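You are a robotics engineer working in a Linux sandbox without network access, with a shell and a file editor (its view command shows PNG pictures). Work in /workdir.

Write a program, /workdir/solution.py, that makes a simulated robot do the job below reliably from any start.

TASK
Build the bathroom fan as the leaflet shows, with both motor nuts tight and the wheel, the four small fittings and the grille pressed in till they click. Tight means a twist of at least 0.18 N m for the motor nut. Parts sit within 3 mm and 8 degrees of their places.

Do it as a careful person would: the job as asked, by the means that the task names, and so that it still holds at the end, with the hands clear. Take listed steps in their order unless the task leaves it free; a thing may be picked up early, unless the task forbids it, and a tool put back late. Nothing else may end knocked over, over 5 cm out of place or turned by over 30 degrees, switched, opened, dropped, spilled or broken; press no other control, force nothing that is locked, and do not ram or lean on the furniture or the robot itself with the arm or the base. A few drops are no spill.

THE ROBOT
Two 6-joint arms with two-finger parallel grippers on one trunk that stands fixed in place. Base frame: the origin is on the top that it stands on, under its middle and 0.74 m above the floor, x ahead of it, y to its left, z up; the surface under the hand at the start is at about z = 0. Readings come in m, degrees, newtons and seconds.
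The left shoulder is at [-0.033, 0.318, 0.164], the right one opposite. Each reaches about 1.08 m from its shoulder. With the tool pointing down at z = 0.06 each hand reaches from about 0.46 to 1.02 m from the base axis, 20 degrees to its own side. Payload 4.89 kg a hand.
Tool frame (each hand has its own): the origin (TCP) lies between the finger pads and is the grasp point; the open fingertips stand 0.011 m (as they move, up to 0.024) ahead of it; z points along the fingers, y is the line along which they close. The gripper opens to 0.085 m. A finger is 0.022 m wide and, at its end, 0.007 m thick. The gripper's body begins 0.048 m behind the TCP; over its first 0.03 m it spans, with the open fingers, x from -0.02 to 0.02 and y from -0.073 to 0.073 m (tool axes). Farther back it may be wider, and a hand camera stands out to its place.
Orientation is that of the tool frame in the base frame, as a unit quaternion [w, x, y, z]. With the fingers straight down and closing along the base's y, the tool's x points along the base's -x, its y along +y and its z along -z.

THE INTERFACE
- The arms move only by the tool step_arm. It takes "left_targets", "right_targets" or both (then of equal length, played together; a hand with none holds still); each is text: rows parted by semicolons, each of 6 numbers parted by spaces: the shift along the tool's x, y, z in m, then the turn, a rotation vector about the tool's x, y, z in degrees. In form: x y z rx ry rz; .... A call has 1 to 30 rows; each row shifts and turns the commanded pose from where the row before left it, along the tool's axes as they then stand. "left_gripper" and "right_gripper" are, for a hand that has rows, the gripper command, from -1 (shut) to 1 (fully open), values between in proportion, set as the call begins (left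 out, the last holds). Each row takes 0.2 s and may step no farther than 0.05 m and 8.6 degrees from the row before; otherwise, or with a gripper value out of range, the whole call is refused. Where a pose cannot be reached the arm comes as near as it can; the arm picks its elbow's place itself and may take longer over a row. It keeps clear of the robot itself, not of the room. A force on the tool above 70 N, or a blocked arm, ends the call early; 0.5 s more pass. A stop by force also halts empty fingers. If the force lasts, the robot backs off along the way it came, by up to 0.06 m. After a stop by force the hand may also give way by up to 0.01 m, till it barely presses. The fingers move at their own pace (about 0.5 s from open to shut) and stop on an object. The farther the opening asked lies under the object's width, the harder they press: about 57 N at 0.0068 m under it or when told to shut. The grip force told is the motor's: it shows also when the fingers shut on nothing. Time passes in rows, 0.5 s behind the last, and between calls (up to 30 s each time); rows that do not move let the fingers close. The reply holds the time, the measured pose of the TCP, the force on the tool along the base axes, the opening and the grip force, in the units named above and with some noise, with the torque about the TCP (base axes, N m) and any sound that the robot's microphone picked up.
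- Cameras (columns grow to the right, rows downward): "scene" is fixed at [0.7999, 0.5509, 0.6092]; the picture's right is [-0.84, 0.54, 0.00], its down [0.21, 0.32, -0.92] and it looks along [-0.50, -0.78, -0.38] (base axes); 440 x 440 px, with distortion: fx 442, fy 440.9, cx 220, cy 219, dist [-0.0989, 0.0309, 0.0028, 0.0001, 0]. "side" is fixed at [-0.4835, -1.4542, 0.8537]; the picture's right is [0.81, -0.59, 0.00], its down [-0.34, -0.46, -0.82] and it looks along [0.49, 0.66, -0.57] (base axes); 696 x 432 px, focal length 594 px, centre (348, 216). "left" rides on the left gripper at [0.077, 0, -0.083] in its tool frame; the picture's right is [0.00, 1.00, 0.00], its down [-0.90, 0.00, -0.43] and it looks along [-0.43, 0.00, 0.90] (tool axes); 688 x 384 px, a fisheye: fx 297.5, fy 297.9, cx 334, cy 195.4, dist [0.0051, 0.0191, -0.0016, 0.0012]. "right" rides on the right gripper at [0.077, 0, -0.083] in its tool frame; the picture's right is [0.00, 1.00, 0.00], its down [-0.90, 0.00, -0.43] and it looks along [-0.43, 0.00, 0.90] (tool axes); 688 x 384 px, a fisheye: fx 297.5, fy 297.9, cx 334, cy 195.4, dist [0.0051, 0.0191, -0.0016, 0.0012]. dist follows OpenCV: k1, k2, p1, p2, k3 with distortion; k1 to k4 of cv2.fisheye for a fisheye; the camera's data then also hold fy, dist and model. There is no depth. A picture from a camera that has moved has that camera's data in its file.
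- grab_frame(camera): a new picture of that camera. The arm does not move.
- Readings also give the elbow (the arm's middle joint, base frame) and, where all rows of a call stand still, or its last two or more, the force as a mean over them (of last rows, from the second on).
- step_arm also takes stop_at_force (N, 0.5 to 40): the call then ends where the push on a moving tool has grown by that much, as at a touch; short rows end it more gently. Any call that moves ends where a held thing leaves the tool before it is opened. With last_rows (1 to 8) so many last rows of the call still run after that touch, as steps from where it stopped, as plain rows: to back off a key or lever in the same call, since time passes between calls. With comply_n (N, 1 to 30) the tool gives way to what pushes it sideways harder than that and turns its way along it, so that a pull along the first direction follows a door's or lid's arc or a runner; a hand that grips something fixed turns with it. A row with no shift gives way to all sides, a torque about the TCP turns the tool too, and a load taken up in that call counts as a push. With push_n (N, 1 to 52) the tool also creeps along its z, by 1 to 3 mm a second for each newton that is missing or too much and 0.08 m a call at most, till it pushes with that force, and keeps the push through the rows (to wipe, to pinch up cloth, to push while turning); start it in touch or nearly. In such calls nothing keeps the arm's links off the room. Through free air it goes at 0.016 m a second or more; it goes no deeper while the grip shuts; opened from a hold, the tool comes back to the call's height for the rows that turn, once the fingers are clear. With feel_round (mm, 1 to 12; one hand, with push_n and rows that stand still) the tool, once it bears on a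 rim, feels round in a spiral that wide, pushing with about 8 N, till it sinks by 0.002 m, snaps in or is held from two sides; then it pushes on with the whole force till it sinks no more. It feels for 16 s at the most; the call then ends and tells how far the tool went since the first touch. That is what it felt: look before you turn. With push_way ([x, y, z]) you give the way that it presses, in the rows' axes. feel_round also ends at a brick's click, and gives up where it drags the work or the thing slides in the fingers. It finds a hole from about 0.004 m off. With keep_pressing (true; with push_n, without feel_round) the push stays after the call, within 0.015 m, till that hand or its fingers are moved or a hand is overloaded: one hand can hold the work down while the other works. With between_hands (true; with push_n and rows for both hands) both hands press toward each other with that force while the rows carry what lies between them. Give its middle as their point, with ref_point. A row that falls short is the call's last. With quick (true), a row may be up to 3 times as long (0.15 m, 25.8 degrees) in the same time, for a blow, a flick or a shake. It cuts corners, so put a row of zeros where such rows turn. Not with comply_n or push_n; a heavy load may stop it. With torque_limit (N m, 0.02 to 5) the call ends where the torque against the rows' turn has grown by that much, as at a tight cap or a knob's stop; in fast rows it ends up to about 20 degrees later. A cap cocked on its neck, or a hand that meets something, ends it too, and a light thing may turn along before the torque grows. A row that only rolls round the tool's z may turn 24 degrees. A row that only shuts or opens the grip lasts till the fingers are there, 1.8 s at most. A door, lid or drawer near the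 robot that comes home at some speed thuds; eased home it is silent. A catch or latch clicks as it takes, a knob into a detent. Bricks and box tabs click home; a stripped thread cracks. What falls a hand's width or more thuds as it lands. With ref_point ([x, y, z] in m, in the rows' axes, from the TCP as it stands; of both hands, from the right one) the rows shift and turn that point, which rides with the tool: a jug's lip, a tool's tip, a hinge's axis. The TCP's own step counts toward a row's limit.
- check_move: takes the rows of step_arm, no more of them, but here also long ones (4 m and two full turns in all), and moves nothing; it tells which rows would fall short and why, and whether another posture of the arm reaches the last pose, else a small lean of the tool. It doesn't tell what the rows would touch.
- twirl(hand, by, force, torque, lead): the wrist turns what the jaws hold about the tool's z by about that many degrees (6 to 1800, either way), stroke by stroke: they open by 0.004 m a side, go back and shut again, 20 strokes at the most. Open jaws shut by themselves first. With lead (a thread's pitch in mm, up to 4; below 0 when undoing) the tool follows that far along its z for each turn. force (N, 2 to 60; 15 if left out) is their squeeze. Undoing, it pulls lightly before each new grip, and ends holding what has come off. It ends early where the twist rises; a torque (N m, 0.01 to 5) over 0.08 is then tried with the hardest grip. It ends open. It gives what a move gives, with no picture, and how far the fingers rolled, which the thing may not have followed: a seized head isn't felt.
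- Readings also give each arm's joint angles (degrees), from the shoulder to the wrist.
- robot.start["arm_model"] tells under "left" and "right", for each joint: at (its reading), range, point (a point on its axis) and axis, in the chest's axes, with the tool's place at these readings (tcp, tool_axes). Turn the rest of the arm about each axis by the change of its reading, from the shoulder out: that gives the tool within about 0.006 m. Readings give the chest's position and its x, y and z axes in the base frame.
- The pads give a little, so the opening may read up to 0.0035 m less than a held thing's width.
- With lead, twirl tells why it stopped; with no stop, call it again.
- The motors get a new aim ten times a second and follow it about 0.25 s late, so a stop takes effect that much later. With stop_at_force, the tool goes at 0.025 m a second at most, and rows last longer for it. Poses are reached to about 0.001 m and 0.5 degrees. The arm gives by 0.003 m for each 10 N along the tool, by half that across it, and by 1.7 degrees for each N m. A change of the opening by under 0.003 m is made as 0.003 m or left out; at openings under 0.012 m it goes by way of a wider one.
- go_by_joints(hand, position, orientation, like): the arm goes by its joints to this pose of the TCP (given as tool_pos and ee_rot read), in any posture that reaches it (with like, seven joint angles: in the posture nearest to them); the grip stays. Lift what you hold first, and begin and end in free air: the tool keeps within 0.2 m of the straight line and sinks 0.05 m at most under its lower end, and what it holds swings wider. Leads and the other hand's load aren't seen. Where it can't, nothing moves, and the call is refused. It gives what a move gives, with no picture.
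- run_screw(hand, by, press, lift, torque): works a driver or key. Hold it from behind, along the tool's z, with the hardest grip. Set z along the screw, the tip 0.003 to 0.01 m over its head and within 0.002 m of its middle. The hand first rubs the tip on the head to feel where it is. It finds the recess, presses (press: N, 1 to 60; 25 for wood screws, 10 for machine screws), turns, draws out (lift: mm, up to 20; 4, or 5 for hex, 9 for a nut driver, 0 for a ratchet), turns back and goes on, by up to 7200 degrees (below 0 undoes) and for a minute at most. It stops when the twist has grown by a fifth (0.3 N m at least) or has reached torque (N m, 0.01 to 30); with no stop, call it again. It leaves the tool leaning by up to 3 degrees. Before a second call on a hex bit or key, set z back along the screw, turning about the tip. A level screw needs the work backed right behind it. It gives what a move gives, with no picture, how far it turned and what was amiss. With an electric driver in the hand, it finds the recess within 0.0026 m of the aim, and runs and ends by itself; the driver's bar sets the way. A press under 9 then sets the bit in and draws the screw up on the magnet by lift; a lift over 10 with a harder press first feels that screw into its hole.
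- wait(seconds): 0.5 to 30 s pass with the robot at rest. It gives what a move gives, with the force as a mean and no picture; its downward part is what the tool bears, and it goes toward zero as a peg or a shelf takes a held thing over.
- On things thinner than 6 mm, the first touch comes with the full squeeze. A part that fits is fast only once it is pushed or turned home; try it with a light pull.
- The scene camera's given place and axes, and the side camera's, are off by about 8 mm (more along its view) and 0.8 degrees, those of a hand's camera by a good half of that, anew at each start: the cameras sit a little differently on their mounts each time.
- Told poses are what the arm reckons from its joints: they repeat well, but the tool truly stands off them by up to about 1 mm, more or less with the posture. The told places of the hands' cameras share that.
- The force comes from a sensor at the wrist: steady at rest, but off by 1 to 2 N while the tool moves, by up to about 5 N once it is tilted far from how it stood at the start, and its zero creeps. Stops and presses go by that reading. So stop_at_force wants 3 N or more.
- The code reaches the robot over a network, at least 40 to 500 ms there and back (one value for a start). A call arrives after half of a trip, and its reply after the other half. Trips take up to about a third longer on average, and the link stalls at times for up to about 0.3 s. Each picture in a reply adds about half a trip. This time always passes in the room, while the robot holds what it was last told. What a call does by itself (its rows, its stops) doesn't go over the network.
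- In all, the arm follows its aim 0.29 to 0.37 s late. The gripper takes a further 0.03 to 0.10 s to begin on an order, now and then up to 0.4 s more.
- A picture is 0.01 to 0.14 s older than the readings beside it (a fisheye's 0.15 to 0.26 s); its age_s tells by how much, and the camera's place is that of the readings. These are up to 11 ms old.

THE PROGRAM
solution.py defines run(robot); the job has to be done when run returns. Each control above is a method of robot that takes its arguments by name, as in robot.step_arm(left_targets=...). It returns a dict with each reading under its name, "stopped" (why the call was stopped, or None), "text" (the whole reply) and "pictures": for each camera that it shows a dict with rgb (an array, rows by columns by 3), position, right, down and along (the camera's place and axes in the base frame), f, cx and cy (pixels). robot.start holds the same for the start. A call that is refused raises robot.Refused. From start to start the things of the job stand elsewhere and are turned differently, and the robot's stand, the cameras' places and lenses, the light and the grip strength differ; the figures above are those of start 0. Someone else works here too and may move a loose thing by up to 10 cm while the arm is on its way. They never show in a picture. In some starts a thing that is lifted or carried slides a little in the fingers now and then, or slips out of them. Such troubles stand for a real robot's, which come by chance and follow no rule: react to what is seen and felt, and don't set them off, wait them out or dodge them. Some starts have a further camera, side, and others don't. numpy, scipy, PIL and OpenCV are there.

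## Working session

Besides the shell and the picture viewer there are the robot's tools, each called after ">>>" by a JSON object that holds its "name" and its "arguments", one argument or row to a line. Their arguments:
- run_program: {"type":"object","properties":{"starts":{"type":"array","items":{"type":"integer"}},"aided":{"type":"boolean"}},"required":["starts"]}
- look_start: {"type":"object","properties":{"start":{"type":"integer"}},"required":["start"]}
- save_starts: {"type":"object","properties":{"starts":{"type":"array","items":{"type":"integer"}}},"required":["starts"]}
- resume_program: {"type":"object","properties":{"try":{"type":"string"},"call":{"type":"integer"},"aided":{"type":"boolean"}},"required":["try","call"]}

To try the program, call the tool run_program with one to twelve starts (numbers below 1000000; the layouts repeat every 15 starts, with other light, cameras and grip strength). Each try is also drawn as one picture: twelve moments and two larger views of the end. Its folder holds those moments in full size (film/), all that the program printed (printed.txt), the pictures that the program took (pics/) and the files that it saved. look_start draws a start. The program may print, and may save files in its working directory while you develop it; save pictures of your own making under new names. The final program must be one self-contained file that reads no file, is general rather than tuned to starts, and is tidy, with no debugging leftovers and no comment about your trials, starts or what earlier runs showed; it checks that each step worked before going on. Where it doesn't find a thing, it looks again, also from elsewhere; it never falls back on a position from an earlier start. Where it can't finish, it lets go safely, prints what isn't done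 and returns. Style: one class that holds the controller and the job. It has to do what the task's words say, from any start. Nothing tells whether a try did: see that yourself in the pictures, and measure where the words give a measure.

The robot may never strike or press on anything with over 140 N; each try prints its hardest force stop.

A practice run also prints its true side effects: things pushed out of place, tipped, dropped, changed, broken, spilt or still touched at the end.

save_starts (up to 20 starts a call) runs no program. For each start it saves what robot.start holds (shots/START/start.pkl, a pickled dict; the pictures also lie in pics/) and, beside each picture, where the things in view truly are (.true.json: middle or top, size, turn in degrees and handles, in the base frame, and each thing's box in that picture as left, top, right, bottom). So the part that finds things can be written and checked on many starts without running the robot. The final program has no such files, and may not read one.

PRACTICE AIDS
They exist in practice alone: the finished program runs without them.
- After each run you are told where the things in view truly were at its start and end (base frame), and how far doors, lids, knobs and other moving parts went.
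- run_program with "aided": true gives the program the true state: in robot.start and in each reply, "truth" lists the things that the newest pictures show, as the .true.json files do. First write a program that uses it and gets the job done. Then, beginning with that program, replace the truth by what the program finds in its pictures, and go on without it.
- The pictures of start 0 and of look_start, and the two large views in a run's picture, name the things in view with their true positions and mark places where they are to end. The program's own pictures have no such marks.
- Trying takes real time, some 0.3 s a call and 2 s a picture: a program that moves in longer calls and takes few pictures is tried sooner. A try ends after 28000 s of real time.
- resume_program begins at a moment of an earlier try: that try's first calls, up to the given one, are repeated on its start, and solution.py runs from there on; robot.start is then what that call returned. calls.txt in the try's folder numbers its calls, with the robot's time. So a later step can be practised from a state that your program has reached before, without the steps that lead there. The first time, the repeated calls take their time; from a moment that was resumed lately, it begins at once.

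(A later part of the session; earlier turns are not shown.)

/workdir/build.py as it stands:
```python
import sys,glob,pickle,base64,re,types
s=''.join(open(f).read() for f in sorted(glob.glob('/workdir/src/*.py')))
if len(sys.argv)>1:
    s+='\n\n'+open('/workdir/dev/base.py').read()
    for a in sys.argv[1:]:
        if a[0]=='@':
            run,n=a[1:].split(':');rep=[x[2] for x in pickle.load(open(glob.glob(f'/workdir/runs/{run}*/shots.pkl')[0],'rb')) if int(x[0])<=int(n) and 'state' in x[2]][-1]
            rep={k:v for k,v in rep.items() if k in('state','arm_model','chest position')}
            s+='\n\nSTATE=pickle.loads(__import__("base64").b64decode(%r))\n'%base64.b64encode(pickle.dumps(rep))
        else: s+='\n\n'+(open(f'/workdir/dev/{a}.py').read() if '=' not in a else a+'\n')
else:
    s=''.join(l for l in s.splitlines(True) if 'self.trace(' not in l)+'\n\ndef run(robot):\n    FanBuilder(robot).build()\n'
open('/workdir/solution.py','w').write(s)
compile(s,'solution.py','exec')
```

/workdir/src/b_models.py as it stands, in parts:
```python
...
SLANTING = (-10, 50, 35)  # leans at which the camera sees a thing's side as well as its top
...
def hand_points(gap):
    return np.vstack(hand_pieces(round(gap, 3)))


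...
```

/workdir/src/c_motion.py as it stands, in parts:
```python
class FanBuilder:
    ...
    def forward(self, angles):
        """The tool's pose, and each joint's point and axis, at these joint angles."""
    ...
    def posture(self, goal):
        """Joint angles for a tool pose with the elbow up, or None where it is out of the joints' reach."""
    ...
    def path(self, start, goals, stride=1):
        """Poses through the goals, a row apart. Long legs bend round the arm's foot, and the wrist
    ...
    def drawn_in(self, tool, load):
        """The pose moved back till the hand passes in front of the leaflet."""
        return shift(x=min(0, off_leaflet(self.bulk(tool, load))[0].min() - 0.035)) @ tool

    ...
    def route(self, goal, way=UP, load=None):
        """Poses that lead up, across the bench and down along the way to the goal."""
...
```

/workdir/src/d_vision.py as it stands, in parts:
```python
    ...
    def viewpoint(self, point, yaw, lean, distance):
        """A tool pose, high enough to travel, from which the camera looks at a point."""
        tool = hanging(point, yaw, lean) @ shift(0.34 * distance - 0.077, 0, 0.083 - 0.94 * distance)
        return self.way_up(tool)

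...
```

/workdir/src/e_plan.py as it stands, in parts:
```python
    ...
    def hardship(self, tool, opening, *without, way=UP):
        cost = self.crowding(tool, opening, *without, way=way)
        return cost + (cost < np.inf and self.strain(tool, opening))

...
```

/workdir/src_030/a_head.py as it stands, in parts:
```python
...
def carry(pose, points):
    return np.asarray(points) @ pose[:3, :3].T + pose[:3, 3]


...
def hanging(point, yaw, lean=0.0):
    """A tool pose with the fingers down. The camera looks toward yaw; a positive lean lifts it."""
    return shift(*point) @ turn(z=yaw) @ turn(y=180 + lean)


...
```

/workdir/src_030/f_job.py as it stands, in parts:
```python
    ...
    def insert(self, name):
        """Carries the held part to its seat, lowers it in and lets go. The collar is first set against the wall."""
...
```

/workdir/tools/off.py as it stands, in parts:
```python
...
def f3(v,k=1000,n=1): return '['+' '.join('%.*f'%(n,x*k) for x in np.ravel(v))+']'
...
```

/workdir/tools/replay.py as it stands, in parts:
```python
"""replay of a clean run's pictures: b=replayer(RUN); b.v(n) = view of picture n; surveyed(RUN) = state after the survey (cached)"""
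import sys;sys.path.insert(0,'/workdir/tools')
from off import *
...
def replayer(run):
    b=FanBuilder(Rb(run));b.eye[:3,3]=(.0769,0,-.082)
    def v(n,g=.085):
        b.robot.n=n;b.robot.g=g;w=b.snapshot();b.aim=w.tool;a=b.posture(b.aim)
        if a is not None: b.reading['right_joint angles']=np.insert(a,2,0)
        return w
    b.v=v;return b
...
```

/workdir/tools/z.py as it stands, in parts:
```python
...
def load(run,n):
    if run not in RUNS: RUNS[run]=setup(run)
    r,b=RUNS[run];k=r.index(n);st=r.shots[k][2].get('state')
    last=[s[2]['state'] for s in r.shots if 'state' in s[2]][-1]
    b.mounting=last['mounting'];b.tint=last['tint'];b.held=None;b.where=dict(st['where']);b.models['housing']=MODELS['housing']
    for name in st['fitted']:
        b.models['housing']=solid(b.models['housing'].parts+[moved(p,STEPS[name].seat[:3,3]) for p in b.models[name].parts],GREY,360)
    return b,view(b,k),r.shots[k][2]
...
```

```bash
cd /workdir && export OMP_NUM_THREADS=1; cat > tools/t_route.py <<'E'
"""least clearance from the leaflet on routes between random poses"""
import sys;sys.path.insert(0,'/workdir/tools')
from replay import *
b=replayer('030_start83');rng=np.random.default_rng(int(sys.argv[1]));W=[]
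def pose():
    while True:
        p=np.array([rng.uniform(.05,.68),rng.uniform(-1.08,-.1),0]);T=hanging(p+[0,0,.07],rng.uniform(0,360),rng.choice([0,0,-40,40,20])) if rng.random()<.5 else b.viewpoint(p,rng.uniform(0,360),rng.choice(SLANTING),.24)
        if b.hardship(T,.085)<50: return T
def leaf(P): x,y,z=P.T;return np.maximum(np.maximum(.9*(.53+.5*z-x),abs(y+.555)-.215),z-.265).min()
for k in range(300):
    b.aim=pose();b.reading['right_joint angles']=np.insert(b.posture(b.aim),2,0);G=pose();w=[];P=b.path(b.aim,b.route(G));none=0
    for i,T in enumerate(P):
        a=b.posture(T);w.append((leaf(carry(T,hand_points(.085)[::5])),'hand',i,len(P),f3(T[:3,3],1,2)));none+=a is None
        if a is not None: w.append((leaf(b.forward(a)[1][3:])-.06,'wrist',i,len(P),f3(T[:3,3],1,2)))
    W.append(min(w)[0])
    if min(w)[0]<.018 or none: print(f3(b.aim[:3,3],1,2),f3(G[:3,3],1,2),round(min(w)[0],3),min(w)[1:],none)
print(np.percentile(W,[0,1,5,50]).round(3))
E
python3 tools/t_route.py 1 | tail -42
```

```text
[0.56 -0.14 0.07] [0.57 -0.92 0.07] 0.017 ('hand', 17, 27, '[0.53 -0.72 0.15]') 7
[0.29 -0.85 0.07] [0.65 -0.86 0.07] 0.028 ('wrist', 33, 34, '[0.65 -0.86 0.07]') 3
[0.12 -0.68 0.15] [0.50 -0.95 0.07] 0.113 ('hand', 10, 14, '[0.46 -0.94 0.15]') 6
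[0.58 -0.17 0.07] [0.42 -0.84 0.15] 0.013 ('hand', 7, 22, '[0.52 -0.33 0.15]') 0
[0.23 -1.08 0.15] [0.53 -1.00 0.07] 0.208 ('hand', 7, 11, '[0.51 -1.00 0.15]') 7
[0.38 -0.83 0.07] [0.59 -0.24 0.07] 0.016 ('hand', 14, 24, '[0.52 -0.43 0.15]') 0
[0.36 -0.58 0.15] [0.54 -0.35 0.15] 0.012 ('hand', 30, 31, '[0.54 -0.35 0.15]') 0
[0.59 -0.18 0.15] [0.55 -0.88 0.15] 0.012 ('hand', 5, 21, '[0.53 -0.33 0.15]') 0
[0.55 -1.06 0.07] [0.24 -0.70 0.15] 0.096 ('hand', 9, 20, '[0.43 -0.94 0.15]') 1
[0.33 -0.27 0.07] [0.59 -0.93 0.07] 0.024 ('hand', 20, 32, '[0.45 -0.73 0.15]') 1
[0.66 -1.00 0.07] [0.32 -0.11 0.15] 0.01 ('hand', 15, 32, '[0.53 -0.57 0.15]') 0
[0.61 -0.16 0.15] [0.30 -0.68 0.15] 0.017 ('hand', 11, 39, '[0.52 -0.35 0.15]') 0
[0.64 -0.13 0.07] [0.50 -0.99 0.15] 0.009 ('hand', 12, 32, '[0.54 -0.38 0.15]') 0
[0.46 -0.97 0.15] [0.42 -0.11 0.15] 0.014 ('hand', 15, 30, '[0.53 -0.45 0.15]') 0
[0.61 -0.27 0.15] [0.54 -0.87 0.07] 0.01 ('hand', 8, 23, '[0.53 -0.50 0.15]') 0
[0.58 -0.07 0.15] [0.09 -0.70 0.15] 0.017 ('hand', 8, 32, '[0.51 -0.36 0.15]') 0
[0.26 -0.28 0.15] [0.65 -0.96 0.07] 0.013 ('hand', 21, 32, '[0.52 -0.75 0.15]') 0
[0.43 -1.03 0.15] [0.20 -0.16 0.15] 0.017 ('hand', 12, 29, '[0.52 -0.57 0.15]') 0
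[0.61 -0.90 0.07] [0.49 -0.22 0.15] 0.015 ('hand', 9, 37, '[0.52 -0.76 0.15]') 0
[0.35 -0.99 0.15] [0.69 -0.06 0.15] 0.007 ('wrist', 14, 29, '[0.50 -0.48 0.15]') 0
[0.39 -0.85 0.07] [0.50 -0.18 0.07] 0.017 ('hand', 14, 22, '[0.53 -0.36 0.15]') 0
[0.42 -0.08 0.15] [0.43 -1.07 0.07] 0.008 ('hand', 16, 32, '[0.53 -0.59 0.15]') 0
[0.007 0.01  0.017 0.083]
```

```bash
cd /workdir && export OMP_NUM_THREADS=1; sed -i 's/\.min() - 0\.035)) @ tool/.min() - 0.055)) @ tool/' src/c_motion.py; python3 build.py j; (SLIP="{'capacitor':1,'collar':1}" timeout 570 python3 tools/mock.py 12 > /tmp/m12.txt 2>&1 &); timeout 560 python3 tools/t_drop.py 11 120 > /tmp/drop.txt; grep -c ^ok /tmp/drop.txt; grep -v ^ok /tmp/drop.txt; cat /tmp/m12.txt
```

```text
65
FAIL there is no room to take it | receptacle L3 out [-115 -67] z0 tilt 180 r0.35 [] 32s
FAIL there is no room to take it | gland L9 IN [61 -37] z3 tilt 0 r0.36 [] 232s
MOCK slip capacitor [ 0.377 -0.628  0.122]
capacitor: it has left the fingers
MOCK slip collar [ 0.177 -0.623  0.122]
collar: it has left the fingers
The fan is built.
```

```bash
cd /workdir; pgrep -af "mock.py|t_drop" ; diff <(cat src_030/*.py) <(cat src/*.py) | grep -c '^[<>]'; awk 'length>120' src/*.py; rm -rf src_031; cp -r src src_031; python3 build.py j; tail -3 solution.py
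```

```text
124
            if not b.install(n) and b.held: b.set_down()
        print('not fitted:',[n for n in STEPS if n not in b.fitted])
    else: b.build()
```

>>> {"name": "run_program", "arguments": {
  "starts": [83,87,90,48,74,57,63,78],
  "aided": true
}}

```text
start 83: the program ran to its end; ended at 879 s after 527 calls; force stops 0; side effects: none; picture: runs/031_start83/film.png
truly, at the start (base frame, m): fan housing middle [0.319, -0.634, 0.041], turned 93.0 degrees; motor mount middle [0.092, -0.248, 0.006], turned 128.0 degrees; fan motor middle [0.325, -0.855, 0.038], turned -90.0 degrees; motor mount middle [0.129, -0.181, 0.006], turned 92.0 degrees; duct collar middle [0.419, -0.972, 0.051], turned -66.0 degrees; motor nut middle [0.165, -0.306, 0.008], turned 6.0 degrees; motor capacitor middle [0.325, -0.982, 0.025], turned -90.0 degrees; motor nut middle [0.233, -0.39, 0.014], turned -90.0 degrees; blower wheel middle [0.432, -0.825, 0.019], turned -90.0 degrees; fan grille middle [0.383, -0.3, 0.023], turned -90.0 degrees; fan receptacle middle [0.272, -0.806, 0.016], turned -85.0 degrees; cable gland middle [0.155, -0.863, 0.014], turned 138.0 degrees; humidity sensor middle [0.272, -0.969, 0.016], turned -158.0 degrees; fan parts board middle [0.35, -0.89, 0.006], turned -90.0 degrees; orange crew t-shirt middle [0.192, 0.143, 0.044], its own corners (two of the hem, then the upper outer ends) [[0.098, 0.135, 0.003], [0.202, 0.162, 0.002], [0.111, 0.014, 0.012], [0.123, 0.202, 0.001]], the middle of its top edge [0.302, 0.111, 0.004], 12% lying open; fan grille board middle [0.35, -0.3, 0.006], turned -90.0 degrees
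truly, at the end (base frame, m): fan housing middle [0.318, -0.634, 0.041], turned 92.0 degrees; motor mount middle [0.32, -0.7, 0.026], turned 99.0 degrees; fan motor middle [0.319, -0.638, 0.04], turned -87.0 degrees; motor mount middle [0.316, -0.576, 0.026], turned -26.0 degrees; duct collar middle [0.313, -0.516, 0.048], turned 92.0 degrees; motor nut middle [0.321, -0.7, 0.042], turned 160.0 degrees; motor capacitor middle [0.251, -0.701, 0.059], turned -72.0 degrees; motor nut middle [0.316, -0.576, 0.042], turned 117.0 degrees; blower wheel middle [0.319, -0.638, 0.067], turned -103.0 degrees; fan grille middle [0.318, -0.638, 0.092], turned -88.0 degrees; fan receptacle middle [0.391, -0.695, 0.055], turned 92.0 degrees; cable gland middle [0.386, -0.575, 0.054], turned -165.0 degrees; humidity sensor middle [0.246, -0.581, 0.056], turned -87.0 degrees; fan parts board middle [0.35, -0.89, 0.006], turned -90.0 degrees; fan leaflet middle [0.624, -0.547, 0.133], turned -87.0 degrees; orange crew t-shirt middle [0.192, 0.143, 0.044], its own corners (two of the hem, then the upper outer ends) [[0.098, 0.135, 0.003], [0.202, 0.162, 0.002], [0.111, 0.014, 0.012], [0.123, 0.202, 0.001]], the middle of its top edge [0.302, 0.111, 0.004], 12% lying open
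The fan is built.

start 87: the program ran to its end; ended at 1368 s after 964 calls; force stops 0; side effects: none; picture: runs/031_start87/film.png
truly, at the start (base frame, m): fan housing middle [0.293, -0.583, 0.041], turned -161.0 degrees; motor mount middle [0.138, -0.256, 0.006], turned 50.0 degrees; fan motor middle [0.325, -0.855, 0.038], turned -90.0 degrees; motor mount middle [0.132, -0.133, 0.006], turned -79.0 degrees; duct collar middle [0.462, -0.975, 0.051], turned -66.0 degrees; motor nut middle [0.073, -0.255, 0.008], turned 145.0 degrees; motor capacitor middle [0.355, -0.993, 0.019], turned -3.0 degrees; motor nut middle [0.233, -0.39, 0.014], turned -90.0 degrees; blower wheel middle [0.432, -0.825, 0.019], turned -90.0 degrees; fan grille middle [0.383, -0.3, 0.023], turned -90.0 degrees; fan receptacle middle [0.273, -0.78, 0.016], turned 109.0 degrees; cable gland middle [0.124, -0.866, 0.014], turned 47.0 degrees; humidity sensor middle [0.234, -0.992, 0.016], turned -42.0 degrees; fan parts board middle [0.35, -0.89, 0.006], turned -90.0 degrees; orange crew t-shirt middle [0.192, 0.143, 0.044], its own corners (two of the hem, then the upper outer ends) [[0.098, 0.135, 0.003], [0.202, 0.162, 0.002], [0.111, 0.014, 0.012], [0.123, 0.202, 0.001]], the middle of its top edge [0.302, 0.111, 0.004], 12% lying open; fan grille board middle [0.35, -0.3, 0.006], turned -90.0 degrees
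truly, at the end (base frame, m): fan housing middle [0.291, -0.581, 0.041], turned -162.0 degrees; motor mount middle [0.237, -0.599, 0.026], turned -36.0 degrees; fan motor middle [0.294, -0.579, 0.04], turned 19.0 degrees; motor mount middle [0.353, -0.56, 0.026], turned -119.0 degrees; duct collar middle [0.179, -0.617, 0.048], turned -162.0 degrees; motor nut middle [0.236, -0.599, 0.042], turned 38.0 degrees; motor capacitor middle [0.374, -0.626, 0.058], turned 80.0 degrees; motor nut middle [0.354, -0.56, 0.042], turned -155.0 degrees; blower wheel middle [0.294, -0.579, 0.067], turned -86.0 degrees; fan grille middle [0.295, -0.579, 0.092], turned -162.0 degrees; fan receptacle middle [0.33, -0.494, 0.055], turned 18.0 degrees; cable gland middle [0.216, -0.532, 0.054], turned -129.0 degrees; humidity sensor middle [0.26, -0.665, 0.056], turned 19.0 degrees; fan grille board middle [0.35, -0.3, 0.006], turned -90.0 degrees; fan leaflet middle [0.636, -0.594, 0.133], turned -89.0 degrees; fan parts board middle [0.35, -0.89, 0.006], turned -90.0 degrees
nut 2: there is no room to take it
nut 2: there is no room to take it
The fan is built.

start 90: the program ran to its end; ended at 946 s after 560 calls; force stops 0; side effects: none; picture: runs/031_start90/film.png
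truly, at the start (base frame, m): fan housing middle [0.35, -0.568, 0.041], turned -86.0 degrees; motor mount middle [0.095, -0.319, 0.006], turned -152.0 degrees; fan motor middle [0.325, -0.855, 0.038], turned -90.0 degrees; motor mount middle [0.083, -0.178, 0.006], turned 159.0 degrees; duct collar middle [0.44, -0.949, 0.051], turned -124.0 degrees; motor nut middle [0.265, -0.13, 0.008], turned -90.0 degrees; motor capacitor middle [0.308, -0.976, 0.019], turned -60.0 degrees; motor nut middle [0.233, -0.373, 0.014], turned 159.0 degrees; blower wheel middle [0.432, -0.825, 0.019], turned -90.0 degrees; fan grille middle [0.383, -0.3, 0.023], turned -90.0 degrees; fan receptacle middle [0.242, -0.805, 0.021], turned -90.0 degrees; cable gland middle [0.147, -0.971, 0.014], turned 29.0 degrees; humidity sensor middle [0.242, -0.97, 0.022], turned -90.0 degrees; fan parts board middle [0.35, -0.89, 0.006], turned -90.0 degrees
truly, at the end (base frame, m): fan housing middle [0.34, -0.569, 0.041], turned -86.0 degrees; fan motor middle [0.34, -0.566, 0.04], turned -86.0 degrees; motor mount middle [0.344, -0.626, 0.026], turned 13.0 degrees; duct collar middle [0.348, -0.687, 0.048], turned -86.0 degrees; motor nut middle [0.336, -0.503, 0.042], turned -140.0 degrees; motor capacitor middle [0.406, -0.501, 0.059], turned -5.0 degrees; motor nut middle [0.344, -0.627, 0.042], turned -23.0 degrees; blower wheel middle [0.34, -0.566, 0.067], turned -87.0 degrees; fan grille middle [0.34, -0.565, 0.092], turned -86.0 degrees; fan receptacle middle [0.266, -0.51, 0.055], turned -87.0 degrees; cable gland middle [0.274, -0.629, 0.054], turned 77.0 degrees; humidity sensor middle [0.413, -0.621, 0.056], turned -86.0 degrees; fan leaflet middle [0.618, -0.555, 0.133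], turned -89.0 degrees; fan grille board middle [0.35, -0.3, 0.006], turned -90.0 degrees; fan parts board middle [0.35, -0.89, 0.006], turned -90.0 degrees; orange crew t-shirt middle [0.192, 0.143, 0.044], its own corners (two of the hem, then the upper outer ends) [[0.098, 0.135, 0.003], [0.202, 0.162, 0.002], [0.111, 0.014, 0.012], [0.123, 0.202, 0.001]], the middle of its top edge [0.302, 0.111, 0.004], 12% lying open
capacitor: it does not find its way in
capacitor: it does not find its way in
The fan is built.

start 48: the program ran to its end; ended at 897 s after 558 calls; force stops 0; side effects: none; picture: runs/031_start48/film.png
truly, at the start (base frame, m): fan housing middle [0.334, -0.601, 0.041], turned 24.0 degrees; motor mount middle [0.139, -0.232, 0.006], turned 101.0 degrees; fan motor middle [0.325, -0.855, 0.038], turned -90.0 degrees; motor mount middle [0.254, -0.141, 0.006], turned -61.0 degrees; duct collar middle [0.453, -0.975, 0.051], turned 70.0 degrees; motor nut middle [0.185, -0.312, 0.008], turned 155.0 degrees; motor capacitor middle [0.344, -0.981, 0.019], turned 123.0 degrees; motor nut middle [0.233, -0.39, 0.014], turned -90.0 degrees; blower wheel middle [0.432, -0.825, 0.019], turned -90.0 degrees; fan grille middle [0.383, -0.3, 0.023], turned -90.0 degrees; fan receptacle middle [0.242, -0.805, 0.021], turned -90.0 degrees; cable gland middle [0.128, -0.917, 0.014], turned -32.0 degrees; humidity sensor middle [0.28, -0.97, 0.016], turned -90.0 degrees; fan parts board middle [0.35, -0.89, 0.006], turned -90.0 degrees; fan grille board middle [0.35, -0.3, 0.006], turned -90.0 degrees
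truly, at the end (base frame, m): fan housing middle [0.331, -0.598, 0.041], turned 23.0 degrees; motor mount middle [0.385, -0.576, 0.026], turned 64.0 degrees; fan motor middle [0.328, -0.6, 0.04], turned 24.0 degrees; motor mount middle [0.27, -0.623, 0.026], turned -128.0 degrees; duct collar middle [0.44, -0.552, 0.048], turned 23.0 degrees; motor nut middle [0.384, -0.575, 0.042], turned 135.0 degrees; motor capacitor middle [0.245, -0.558, 0.058], turned -104.0 degrees; motor nut middle [0.27, -0.624, 0.042], turned -111.0 degrees; blower wheel middle [0.328, -0.6, 0.067], turned -98.0 degrees; fan grille middle [0.327, -0.599, 0.092], turned -157.0 degrees; fan receptacle middle [0.299, -0.687, 0.055], turned -157.0 degrees; cable gland middle [0.41, -0.64, 0.054], turned -23.0 degrees; humidity sensor middle [0.355, -0.512, 0.056], turned -157.0 degrees; fan leaflet middle [0.623, -0.565, 0.133], turned -89.0 degrees; fan parts board middle [0.35, -0.89, 0.006], turned -90.0 degrees; fan grille board middle [0.352, -0.3, 0.006], turned -90.0 degrees
The fan is built.

start 74: the program ran to its end; ended at 841 s after 541 calls; force stops 0; side effects: none; picture: runs/031_start74/film.png
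truly, at the start (base frame, m): fan housing middle [0.317, -0.598, 0.041], turned -40.0 degrees; motor mount middle [0.134, -0.251, 0.006], turned -34.0 degrees; fan motor middle [0.325, -0.855, 0.038], turned -90.0 degrees; motor mount middle [0.271, -0.141, 0.006], turned 92.0 degrees; duct collar middle [0.432, -0.959, 0.051], turned -90.0 degrees; motor nut middle [0.187, -0.163, 0.008], turned -77.0 degrees; motor capacitor middle [0.325, -0.982, 0.025], turned -90.0 degrees; motor nut middle [0.233, -0.39, 0.014], turned -90.0 degrees; blower wheel middle [0.432, -0.825, 0.019], turned -90.0 degrees; fan grille middle [0.372, -0.302, 0.023], turned 0.0 degrees; fan receptacle middle [0.242, -0.805, 0.021], turned -90.0 degrees; cable gland middle [0.13, -0.985, 0.014], turned 30.0 degrees; humidity sensor middle [0.264, -1.0, 0.016], turned 168.0 degrees; fan parts board middle [0.35, -0.89, 0.006], turned -90.0 degrees; orange crew t-shirt middle [0.192, 0.143, 0.044], its own corners (two of the hem, then the upper outer ends) [[0.098, 0.135, 0.003], [0.202, 0.162, 0.002], [0.111, 0.014, 0.012], [0.123, 0.202, 0.001]], the middle of its top edge [0.302, 0.111, 0.004], 12% lying open; fan grille board middle [0.35, -0.3, 0.006], turned -90.0 degrees
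truly, at the end (base frame, m): fan housing middle [0.315, -0.598, 0.041], turned -39.0 degrees; motor mount middle [0.36, -0.635, 0.026], turned 58.0 degrees; fan motor middle [0.312, -0.595, 0.04], turned -39.0 degrees; motor mount middle [0.264, -0.556, 0.026], turned -36.0 degrees; duct collar middle [0.408, -0.672, 0.048], turned -39.0 degrees; motor nut middle [0.264, -0.557, 0.042], turned -109.0 degrees; motor capacitor middle [0.309, -0.504, 0.059], turned -118.0 degrees; motor nut middle [0.36, -0.635, 0.042], turned 132.0 degrees; blower wheel middle [0.312, -0.595, 0.067], turned -103.0 degrees; fan grille middle [0.312, -0.596, 0.092], turned -39.0 degrees; fan receptacle middle [0.221, -0.613, 0.055], turned -39.0 degrees; cable gland middle [0.315, -0.688, 0.054], turned 47.0 degrees; humidity sensor middle [0.403, -0.579, 0.056], turned 141.0 degrees; fan leaflet middle [0.629, -0.613, 0.133], turned -91.0 degrees; fan parts board middle [0.35, -0.89, 0.006], turned -90.0 degrees; fan grille board middle [0.35, -0.3, 0.006], turned -90.0 degrees
gland: it does not sit in the fingers as it should
The fan is built.

start 57: the program ran to its end; ended at 1790 s after 897 calls; force stops 0; side effects: none; picture: runs/031_start57/film.png
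truly, at the start (base frame, m): fan housing middle [0.293, -0.583, 0.041], turned -161.0 degrees; motor mount middle [0.138, -0.256, 0.006], turned 50.0 degrees; fan motor middle [0.325, -0.855, 0.038], turned -90.0 degrees; motor mount middle [0.132, -0.133, 0.006], turned -79.0 degrees; duct collar middle [0.462, -0.975, 0.051], turned -66.0 degrees; motor nut middle [0.073, -0.255, 0.008], turned 145.0 degrees; motor capacitor middle [0.355, -0.993, 0.019], turned -3.0 degrees; motor nut middle [0.233, -0.39, 0.014], turned -90.0 degrees; blower wheel middle [0.432, -0.825, 0.019], turned -90.0 degrees; fan grille middle [0.383, -0.3, 0.023], turned -90.0 degrees; fan receptacle middle [0.273, -0.78, 0.016], turned 109.0 degrees; cable gland middle [0.124, -0.866, 0.014], turned 47.0 degrees; humidity sensor middle [0.234, -0.992, 0.016], turned -42.0 degrees; fan parts board middle [0.35, -0.89, 0.006], turned -90.0 degrees; fan grille board middle [0.35, -0.3, 0.006], turned -90.0 degrees; orange crew t-shirt middle [0.192, 0.143, 0.044], its own corners (two of the hem, then the upper outer ends) [[0.098, 0.135, 0.003], [0.202, 0.162, 0.002], [0.111, 0.014, 0.012], [0.123, 0.202, 0.001]], the middle of its top edge [0.302, 0.111, 0.004], 12% lying open
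truly, at the end (base frame, m): fan housing middle [0.295, -0.585, 0.041], turned -160.0 degrees; motor mount middle [0.241, -0.604, 0.026], turned -32.0 degrees; fan motor middle [0.298, -0.584, 0.04], turned 20.0 degrees; motor mount middle [0.357, -0.563, 0.026], turned -161.0 degrees; duct collar middle [0.184, -0.625, 0.048], turned -160.0 degrees; motor nut middle [0.24, -0.604, 0.042], turned -11.0 degrees; motor capacitor middle [0.379, -0.63, 0.059], turned 83.0 degrees; motor nut middle [0.357, -0.563, 0.042], turned -139.0 degrees; blower wheel middle [0.298, -0.584, 0.067], turned -101.0 degrees; fan grille middle [0.299, -0.583, 0.092], turned -161.0 degrees; fan receptacle middle [0.332, -0.497, 0.055], turned 20.0 degrees; cable gland middle [0.219, -0.537, 0.054], turned -128.0 degrees; humidity sensor middle [0.265, -0.669, 0.056], turned 20.0 degrees; fan grille board middle [0.35, -0.3, 0.006], turned -90.0 degrees; fan leaflet middle [0.648, -0.595, 0.133], turned -87.0 degrees; fan parts board middle [0.35, -0.89, 0.006], turned -90.0 degrees
receptacle: it has left the fingers
receptacle: it does not keep still
receptacle: it does not keep still
receptacle: there is no room to take it
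The fan is built.

start 63: the program ran to its end; ended at 1084 s after 572 calls; force stops 0; side effects: none; picture: runs/031_start63/film.png
truly, at the start (base frame, m): fan housing middle [0.334, -0.601, 0.041], turned 24.0 degrees; motor mount middle [0.139, -0.232, 0.006], turned 101.0 degrees; fan motor middle [0.325, -0.855, 0.038], turned -90.0 degrees; motor mount middle [0.254, -0.141, 0.006], turned -61.0 degrees; duct collar middle [0.453, -0.975, 0.051], turned 70.0 degrees; motor nut middle [0.185, -0.312, 0.008], turned 155.0 degrees; motor capacitor middle [0.344, -0.981, 0.019], turned 123.0 degrees; motor nut middle [0.233, -0.39, 0.014], turned -90.0 degrees; blower wheel middle [0.432, -0.825, 0.019], turned -90.0 degrees; fan grille middle [0.383, -0.3, 0.023], turned -90.0 degrees; fan receptacle middle [0.242, -0.805, 0.021], turned -90.0 degrees; cable gland middle [0.128, -0.917, 0.014], turned -32.0 degrees; humidity sensor middle [0.28, -0.97, 0.016], turned -90.0 degrees; fan parts board middle [0.35, -0.89, 0.006], turned -90.0 degrees; fan grille board middle [0.35, -0.3, 0.006], turned -90.0 degrees
truly, at the end (base frame, m): fan housing middle [0.328, -0.598, 0.041], turned 21.0 degrees; motor mount middle [0.382, -0.577, 0.026], turned 62.0 degrees; fan motor middle [0.325, -0.6, 0.04], turned 21.0 degrees; motor mount middle [0.266, -0.621, 0.026], turned -130.0 degrees; duct collar middle [0.438, -0.556, 0.048], turned 21.0 degrees; motor nut middle [0.382, -0.577, 0.042], turned 76.0 degrees; motor capacitor middle [0.243, -0.556, 0.059], turned -105.0 degrees; motor nut middle [0.267, -0.622, 0.042], turned -130.0 degrees; blower wheel middle [0.325, -0.6, 0.067], turned -103.0 degrees; fan grille middle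 [0.324, -0.599, 0.092], turned -159.0 degrees; fan receptacle middle [0.294, -0.686, 0.055], turned -158.0 degrees; cable gland middle [0.406, -0.643, 0.054], turned -25.0 degrees; humidity sensor middle [0.355, -0.512, 0.056], turned -159.0 degrees; fan leaflet middle [0.623, -0.565, 0.133], turned -89.0 degrees; fan parts board middle [0.35, -0.89, 0.006], turned -90.0 degrees; fan grille board middle [0.352, -0.3, 0.006], turned -90.0 degrees
grille: it has left the fingers
The fan is built.

start 78: the program ran to its end; ended at 977 s after 550 calls; force stops 0; side effects: none; picture: runs/031_start78/film.png
truly, at the start (base frame, m): fan housing middle [0.334, -0.601, 0.041], turned 24.0 degrees; motor mount middle [0.139, -0.232, 0.006], turned 101.0 degrees; fan motor middle [0.325, -0.855, 0.038], turned -90.0 degrees; motor mount middle [0.254, -0.141, 0.006], turned -61.0 degrees; duct collar middle [0.453, -0.975, 0.051], turned 70.0 degrees; motor nut middle [0.185, -0.312, 0.008], turned 155.0 degrees; motor capacitor middle [0.344, -0.981, 0.019], turned 123.0 degrees; motor nut middle [0.233, -0.39, 0.014], turned -90.0 degrees; blower wheel middle [0.432, -0.825, 0.019], turned -90.0 degrees; fan grille middle [0.383, -0.3, 0.023], turned -90.0 degrees; fan receptacle middle [0.242, -0.805, 0.021], turned -90.0 degrees; cable gland middle [0.128, -0.917, 0.014], turned -32.0 degrees; humidity sensor middle [0.28, -0.97, 0.016], turned -90.0 degrees; fan parts board middle [0.35, -0.89, 0.006], turned -90.0 degrees; orange crew t-shirt middle [0.192, 0.143, 0.044], its own corners (two of the hem, then the upper outer ends) [[0.098, 0.135, 0.003], [0.202, 0.162, 0.002], [0.111, 0.014, 0.012], [0.123, 0.202, 0.001]], the middle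 of its top edge [0.302, 0.111, 0.004], 12% lying open; fan grille board middle [0.35, -0.3, 0.006], turned -90.0 degrees
truly, at the end (base frame, m): fan housing middle [0.332, -0.6, 0.041], turned 23.0 degrees; motor mount middle [0.385, -0.577, 0.026], turned 64.0 degrees; fan motor middle [0.327, -0.602, 0.04], turned 24.0 degrees; motor mount middle [0.271, -0.626, 0.026], turned -128.0 degrees; duct collar middle [0.44, -0.554, 0.048], turned 23.0 degrees; motor nut middle [0.385, -0.577, 0.042], turned 137.0 degrees; motor capacitor middle [0.245, -0.562, 0.059], turned -107.0 degrees; motor nut middle [0.271, -0.626, 0.042], turned -119.0 degrees; blower wheel middle [0.327, -0.602, 0.067], turned -100.0 degrees; fan grille middle [0.328, -0.602, 0.092], turned -157.0 degrees; fan receptacle middle [0.301, -0.69, 0.055], turned -157.0 degrees; cable gland middle [0.411, -0.642, 0.054], turned -17.0 degrees; humidity sensor middle [0.355, -0.514, 0.056], turned -157.0 degrees; fan leaflet middle [0.623, -0.565, 0.133], turned -89.0 degrees; fan parts board middle [0.35, -0.89, 0.006], turned -90.0 degrees; fan grille board middle [0.353, -0.3, 0.006], turned -90.0 degrees
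The fan is built.
```

```bash
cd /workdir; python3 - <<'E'
import pickle,glob,numpy as np
L={}
for d in sorted(glob.glob('/workdir/runs/02[3-5]_*')+glob.glob('/workdir/runs/031_*')):
    k=int(d.split('start')[1])%15
    if k in L: continue
    for n,p,rep in pickle.load(open(d+'/shots.pkl','rb')):
        for t in rep.get('truth') or []:
            if 'leaflet' in t['name']: L[k]=(t['centre'],t['size'],t['yaw'])
for k in sorted(L): print(k,L[k])
E
grep -n "=====\|TROUBLE" runs/031_start90/log.txt | tr '\n' ';'; cat tools/lg.sh
```

```text
0 ([0.618, -0.555, 0.133], [0.42, 0.193, 0.265], -89.0)
1 ([0.629, -0.576, 0.133], [0.42, 0.193, 0.265], -92.0)
2 ([0.629, -0.569, 0.133], [0.42, 0.193, 0.265], -92.0)
3 ([0.623, -0.565, 0.133], [0.42, 0.193, 0.265], -89.0)
4 ([0.627, -0.593, 0.133], [0.42, 0.193, 0.265], -91.0)
5 ([0.621, -0.584, 0.133], [0.42, 0.193, 0.265], -90.0)
6 ([0.629, -0.557, 0.133], [0.42, 0.193, 0.265], -92.0)
7 ([0.626, -0.557, 0.133], [0.42, 0.193, 0.265], -93.0)
8 ([0.624, -0.547, 0.133], [0.42, 0.193, 0.265], -87.0)
9 ([0.63, -0.616, 0.133], [0.42, 0.193, 0.265], -92.0)
10 ([0.622, -0.577, 0.133], [0.42, 0.193, 0.265], -90.0)
11 ([0.626, -0.595, 0.133], [0.42, 0.193, 0.265], -93.0)
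12 ([0.636, -0.594, 0.133], [0.42, 0.193, 0.265], -89.0)
13 ([0.627, -0.459, 0.133], [0.42, 0.193, 0.265], -87.0)
14 ([0.628, -0.613, 0.133], [0.42, 0.193, 0.265], -91.0)
49:===== mount 1 cpu 38;106:===== mount 2 cpu 76;142:===== motor cpu 80;181:===== nut 1 cpu 82;255:===== nut 2 cpu 84;346:===== wheel cpu 95;383:===== gland cpu 96;422:===== receptacle cpu 97;462:===== sensor cpu 98;500:===== capacitor cpu 100;558:   >> capacitor TROUBLE it does not find its way in 0 ;587:   >> capacitor TROUBLE it does not find its way in 0 ;633:===== collar cpu 111;672:===== grille cpu 113;#!/bin/bash
# usage: lg.sh run [from] [to] [width]
d=/workdir/runs/$1; [ -d $d ] || d=$(ls -d /workdir/runs/$1* | head -1)
grep -v " pic \| check " $d/log.txt | sed "s/z\[[-0. 1]* -1.00\]//; s/'right_gripper'/G/; s/'//g; s/stopped in row \([0-9]*\) (right hand)/STOP\1/; s/head pan, tilt: [^]]*]//; s/; the commanded pose is now the measured one//" | sed -n "${2:-1},${3:-\$}p" | cut -c1-${4:-200}
```

```bash
cd /workdir && awk '/===== capacitor/,/===== collar/' runs/031_start90/log.txt | grep -v " check \| pic " | cut -c1-250 | tail -62
```

```text
426 t714 R x2 {'stop_at_force': 7} [416.0 -498.7 93.6] yaw -11.2 z[-0.01 -0.00 -1.00] F [0.7 -0.7 1.0] Tz 0.00 g 24.8/48
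   >> load 0.9766 [415.6 -498.5 74.8] tilt 0 yaw -116.2 slid [0.5 0.4 -0.4] | err [0.6 -0.5 0.8] tilt 1 yaw -7.0
   >> housing 0.7947 [351.4 -568.1 41.0] tilt 0 yaw -86.7 | err [0.4 -1.1 0.0] tilt 0 yaw -86.0
428 t716 R x1  [417.7 -499.4 92.6] yaw -11.7 z[-0.01 -0.00 -1.00] F [0.5 0.0 0.4] Tz -0.01 g 24.8/48
429 t717 R x1 {'stop_at_force': 5} [417.8 -498.8 84.8] yaw -11.7 z[-0.01 -0.00 -1.00] F [1.8 -0.2 -3.8] Tz -0.01 g 24.8/47 stopped in row 1 (right hand): TOUCH
430 t719 R x4 {'push_n': 9, 'push_way': [-0.0069, 0.0022, 1.0]} [417.9 -498.8 83.6] yaw -11.7 z[-0.01 0.00 -1.00] F [-1.0 4.1 8.0] Tz -0.03 g 24.8/48
431 t734 R x3 {'push_n': 20, 'push_way': [-0.0069, 0.0022, 1.0], 'feel_round': 4} [409.1 -495.7 83.2] yaw -11.8 z[-0.01 -0.02 -1.00] F [-2.8 -9.2 8.6] Tz 0.03 g 24.8/48 the right tool went since the first touch: [-0.0089, 0.0033, -0.0005]
   >> left 0.005658 
   >> capacitor TROUBLE it does not find its way in 0 
432 t738 R x2 {'stop_at_force': 15} [408.5 -492.0 158.7] yaw -11.8 z[-0.01 0.00 -1.00] F [1.0 0.8 -0.5] Tz -0.02 g 24.8/48
434 t740 R x9  [377.0 -544.0 161.6] yaw 43.1 z[-0.19 -0.18 -0.97] F [0.5 0.8 0.8] Tz -0.01 g 24.8/48
437 t744 R x12  [346.1 -562.3 192.1] yaw -47.0 z[0.00 0.00 -1.00] F [1.0 0.5 -0.7] Tz -0.02 g 24.8/47
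440 t748 R x12  [325.3 -603.9 161.7] yaw -126.7 z[0.21 0.27 -0.94] F [0.4 -0.4 -0.8] Tz 0.00 g 24.8/48
443 t752 R x12  [339.4 -564.1 163.2] yaw -196.8 z[0.08 -0.02 -1.00] F [1.6 -0.6 0.0] Tz -0.02 g 24.8/47
   >> housing 0.412 [350.0 -567.6 41.0] tilt 0 yaw -86.7 | err [5.0 -1.6 0.0] tilt 0 yaw -85.0
   >> housing 0.8226 [345.3 -567.0 41.0] tilt 0 yaw -85.0 | err [0.3 -1.0 0.0] tilt 0 yaw -85.0
446 t761 R x27  [409.6 -496.1 159.3] yaw 5.2 z[-0.01 -0.00 -1.00] F [0.4 -0.2 -0.3] Tz -0.03 g 24.8/48
   >> load 0.948 [409.3 -496.2 140.0] tilt 0 yaw -99.9 slid [0.2 0.3 0.2] | err [0.3 -0.2 0.0] tilt 1 yaw 10.0
   >> housing 0.805 [344.8 -566.7 41.0] tilt 0 yaw -85.0 | err [-0.2 -0.7 0.0] tilt 0 yaw -85.0
448 t766 R x2 {'stop_at_force': 7} [408.9 -496.0 93.4] yaw 5.0 z[-0.01 -0.00 -1.00] F [0.3 0.5 0.4] Tz 0.00 g 24.8/48
   >> load 0.948 [408.3 -496.0 74.3] tilt 0 yaw -99.9 slid [0.7 0.4 -0.2] | err [0.3 0.0 0.3] tilt 1 yaw 10.0
   >> housing 0.7922 [344.9 -567.0 41.0] tilt 0 yaw -85.1 | err [-0.1 -1.0 0.0] tilt 0 yaw -85.0
450 t768 R x1 {'stop_at_force': 5} [409.1 -495.8 84.7] yaw 5.0 z[-0.01 -0.00 -1.00] F [2.5 -0.5 -4.6] Tz -0.01 g 24.8/48 stopped in row 1 (right hand): TOUCH
451 t769 R x4 {'push_n': 9, 'push_way': [-0.0085, 0.0018, 1.0]} [409.4 -495.8 83.5] yaw 5.0 z[-0.01 -0.00 -1.00] F [-0.8 1.3 7.9] Tz -0.01 g 24.8/48
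452 t786 R x3 {'push_n': 20, 'push_way': [-0.0085, 0.0018, 1.0], 'feel_round': 4} [409.1 -495.6 83.1] yaw 4.8 z[-0.00 -0.01 -1.00] F [1.9 -5.5 7.9] Tz -0.13 g 24.8/48 the right tool went since the first touch: [-0.0004, 0.0001, -0.0005]
   >> left 0.005525 
   >> capacitor TROUBLE it does not find its way in 0 
453 t790 R x2 {'stop_at_force': 15} [408.0 -493.0 158.5] yaw 4.8 z[-0.01 -0.00 -1.00] F [0.5 -0.2 -0.6] Tz -0.04 g 24.8/48
455 t795 R x15  [406.9 -92.0 61.9] yaw 15.2 z[-0.00 -0.00 -1.00] F [0.7 0.5 0.1] Tz -0.01 g 24.8/47
456 t797 R x1 {'stop_at_force': 3.5} [407.0 -92.0 38.0] yaw 15.2 z[-0.00 -0.00 -1.00] F [1.3 0.2 1.0] Tz -0.02 g 24.8/47 stopped in row 1 (right hand): TOUCH
457 t798 R x1 {'right_gripper': -0.224} [407.0 -92.0 37.9] yaw 15.2 z[-0.00 -0.00 -1.00] F [1.0 0.4 0.2] Tz -0.01 g 33.2/0
458 t799 R x3  [407.3 -92.0 146.2] yaw 15.2 z[-0.00 -0.00 -1.00] F [0.5 0.9 -1.0] Tz -0.05 g 33.2/0
461 t801 R x2 {'right_gripper': -0.129} [408.8 -92.1 87.7] yaw 15.7 z[-0.00 -0.00 -1.00] F [0.6 0.0 0.4] Tz -0.01 g 37.2/0
   >> capacitor 0.9037 [406.8 -92.2 18.5] tilt 0 yaw 180.0 | err [-0.2 -0.2 -0.5] tilt 0 yaw 20.0
465 t803 R x1 {'right_gripper': -0.129} [407.3 -92.2 88.2] yaw 15.2 z[-0.00 -0.00 -1.00] F [1.1 0.2 -0.1] Tz -0.02 g 37.2/0
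466 t806 R x2 {'stop_at_force': 6} [407.5 -92.0 38.2] yaw 15.2 z[-0.00 -0.00 -1.00] F [1.0 -0.2 0.4] Tz -0.02 g 37.2/0
467 t807 R x1 {'right_gripper': -0.6} [407.3 -92.1 38.1] yaw 15.2 z[-0.00 -0.00 -1.00] F [0.2 0.0 0.5] Tz -0.02 g 24.8/48
   >> load 0.9267 [407.6 -92.5 18.4] tilt 0 yaw -179.8 slid [-0.3 -0.5 0.1] | err [0.6 -0.5 -0.6] tilt 0 yaw 20.0
469 t809 R x1 {'stop_at_force': 12} [407.6 -92.0 45.8] yaw 15.2 z[-0.00 -0.00 -1.00] F [1.0 -0.2 -0.8] Tz -0.03 g 24.8/48
470 t810 R x3  [406.7 -92.2 159.8] yaw 15.2 z[0.00 -0.00 -1.00] F [1.3 0.1 -1.0] Tz -0.03 g 24.8/47
472 t814 R x12  [409.1 -496.4 160.6] yaw -9.9 z[-0.00 -0.00 -1.00] F [1.1 0.2 -0.5] Tz -0.02 g 24.8/48
   >> load 0.9985 [409.4 -496.6 140.8] tilt 0 yaw 155.2 slid [0.2 0.2 0.1] | err [0.4 -0.6 -0.2] tilt 0 yaw -5.0
   >> housing 0.772 [343.7 -566.2 41.0] tilt 0 yaw -85.8 | err [-0.3 -0.2 0.0] tilt 0 yaw -86.0
474 t818 R x2 {'stop_at_force': 7} [409.6 -496.4 95.0] yaw -10.7 z[-0.00 -0.01 -1.00] F [0.6 -0.4 0.3] Tz -0.02 g 24.8/47
   >> load 0.9943 [409.4 -496.6 75.8] tilt 0 yaw 154.2 slid [0.4 0.1 -0.4] | err [0.4 -0.6 -0.2] tilt 0 yaw -6.0
   >> housing 0.8022 [344.1 -566.6 41.0] tilt 0 yaw -85.9 | err [0.1 -0.6 0.0] tilt 0 yaw -86.0
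476 t820 R x1  [410.4 -496.6 93.0] yaw -10.7 z[-0.00 -0.01 -1.00] F [0.6 -0.4 0.0] Tz -0.03 g 24.8/48
477 t821 R x1  [409.4 -497.4 92.9] yaw -11.2 z[-0.01 -0.00 -1.00] F [0.8 0.2 -0.2] Tz -0.02 g 24.8/47
478 t822 R x1 {'stop_at_force': 5} [409.9 -497.0 86.5] yaw -11.2 z[-0.01 -0.00 -1.00] F [0.7 0.2 0.9] Tz -0.04 g 24.8/47 stopped in row 1 (right hand): TOUCH
479 t824 R x4 {'push_n': 9, 'push_way': [-0.0063, 0.0029, 1.0]} [410.0 -496.9 86.0] yaw -11.2 z[-0.01 -0.00 -1.00] F [-0.3 1.1 7.4] Tz -0.03 g 24.8/47
480 t840 R x3 {'push_n': 20, 'push_way': [-0.0063, 0.0029, 1.0], 'feel_round': 4} [405.3 -500.7 83.1] yaw -10.6 z[0.01 -0.01 -1.00] F [7.7 -1.9 8.4] Tz 0.01 g 24.8/48 the right tool went since the first touch: [-0.0047, -0.0038, -0.0028]
   >> left 0.005335 
481 t842 R x1 {'right_gripper': -0.224} [402.4 -499.3 81.6] yaw -10.0 z[0.02 -0.01 -1.00] F [0.6 0.1 0.1] Tz -0.03 g 33.2/0
483 t843 R x2  [409.0 -497.0 114.9] yaw -10.1 z[0.00 -0.00 -1.00] F [0.5 -0.4 -0.1] Tz -0.02 g 33.2/0
484 t844 R x1 {'right_gripper': -0.812} [408.9 -497.0 114.8] yaw -10.1 z[0.01 -0.00 -1.00] F [0.5 -0.2 0.3] Tz -0.02 g 8.4/0
485 t845 R x1  [409.0 -497.0 114.8] yaw -10.1 z[-0.00 0.00 -1.00] F [-0.1 0.0 0.6] Tz -0.03 g 8.4/0
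486 t846 R x1 {'stop_at_force': 5} [409.1 -497.2 106.9] yaw -10.1 z[-0.00 -0.00 -1.00] F [0.4 -0.4 0.3] Tz 0.00 g 8.4/0 stopped in row 1 (right hand): TOUCH
   >> touch 0.005425 
487 t848 R x5 {'push_n': 20, 'push_way': [0.0, -0.0, 1.0]} [409.9 -497.8 101.3] yaw -10.1 z[-0.00 -0.00 -1.00] F [0.7 -0.3 13.5] Tz 0.00 g 8.4/0 heard: snap
   >> pressed -0.0001749 
488 t850 R x2  [408.9 -497.3 145.5] yaw -10.1 z[-0.00 -0.00 -1.00] F [0.2 -0.2 0.4] Tz -0.03 g 8.4/0
===== collar cpu 111
```

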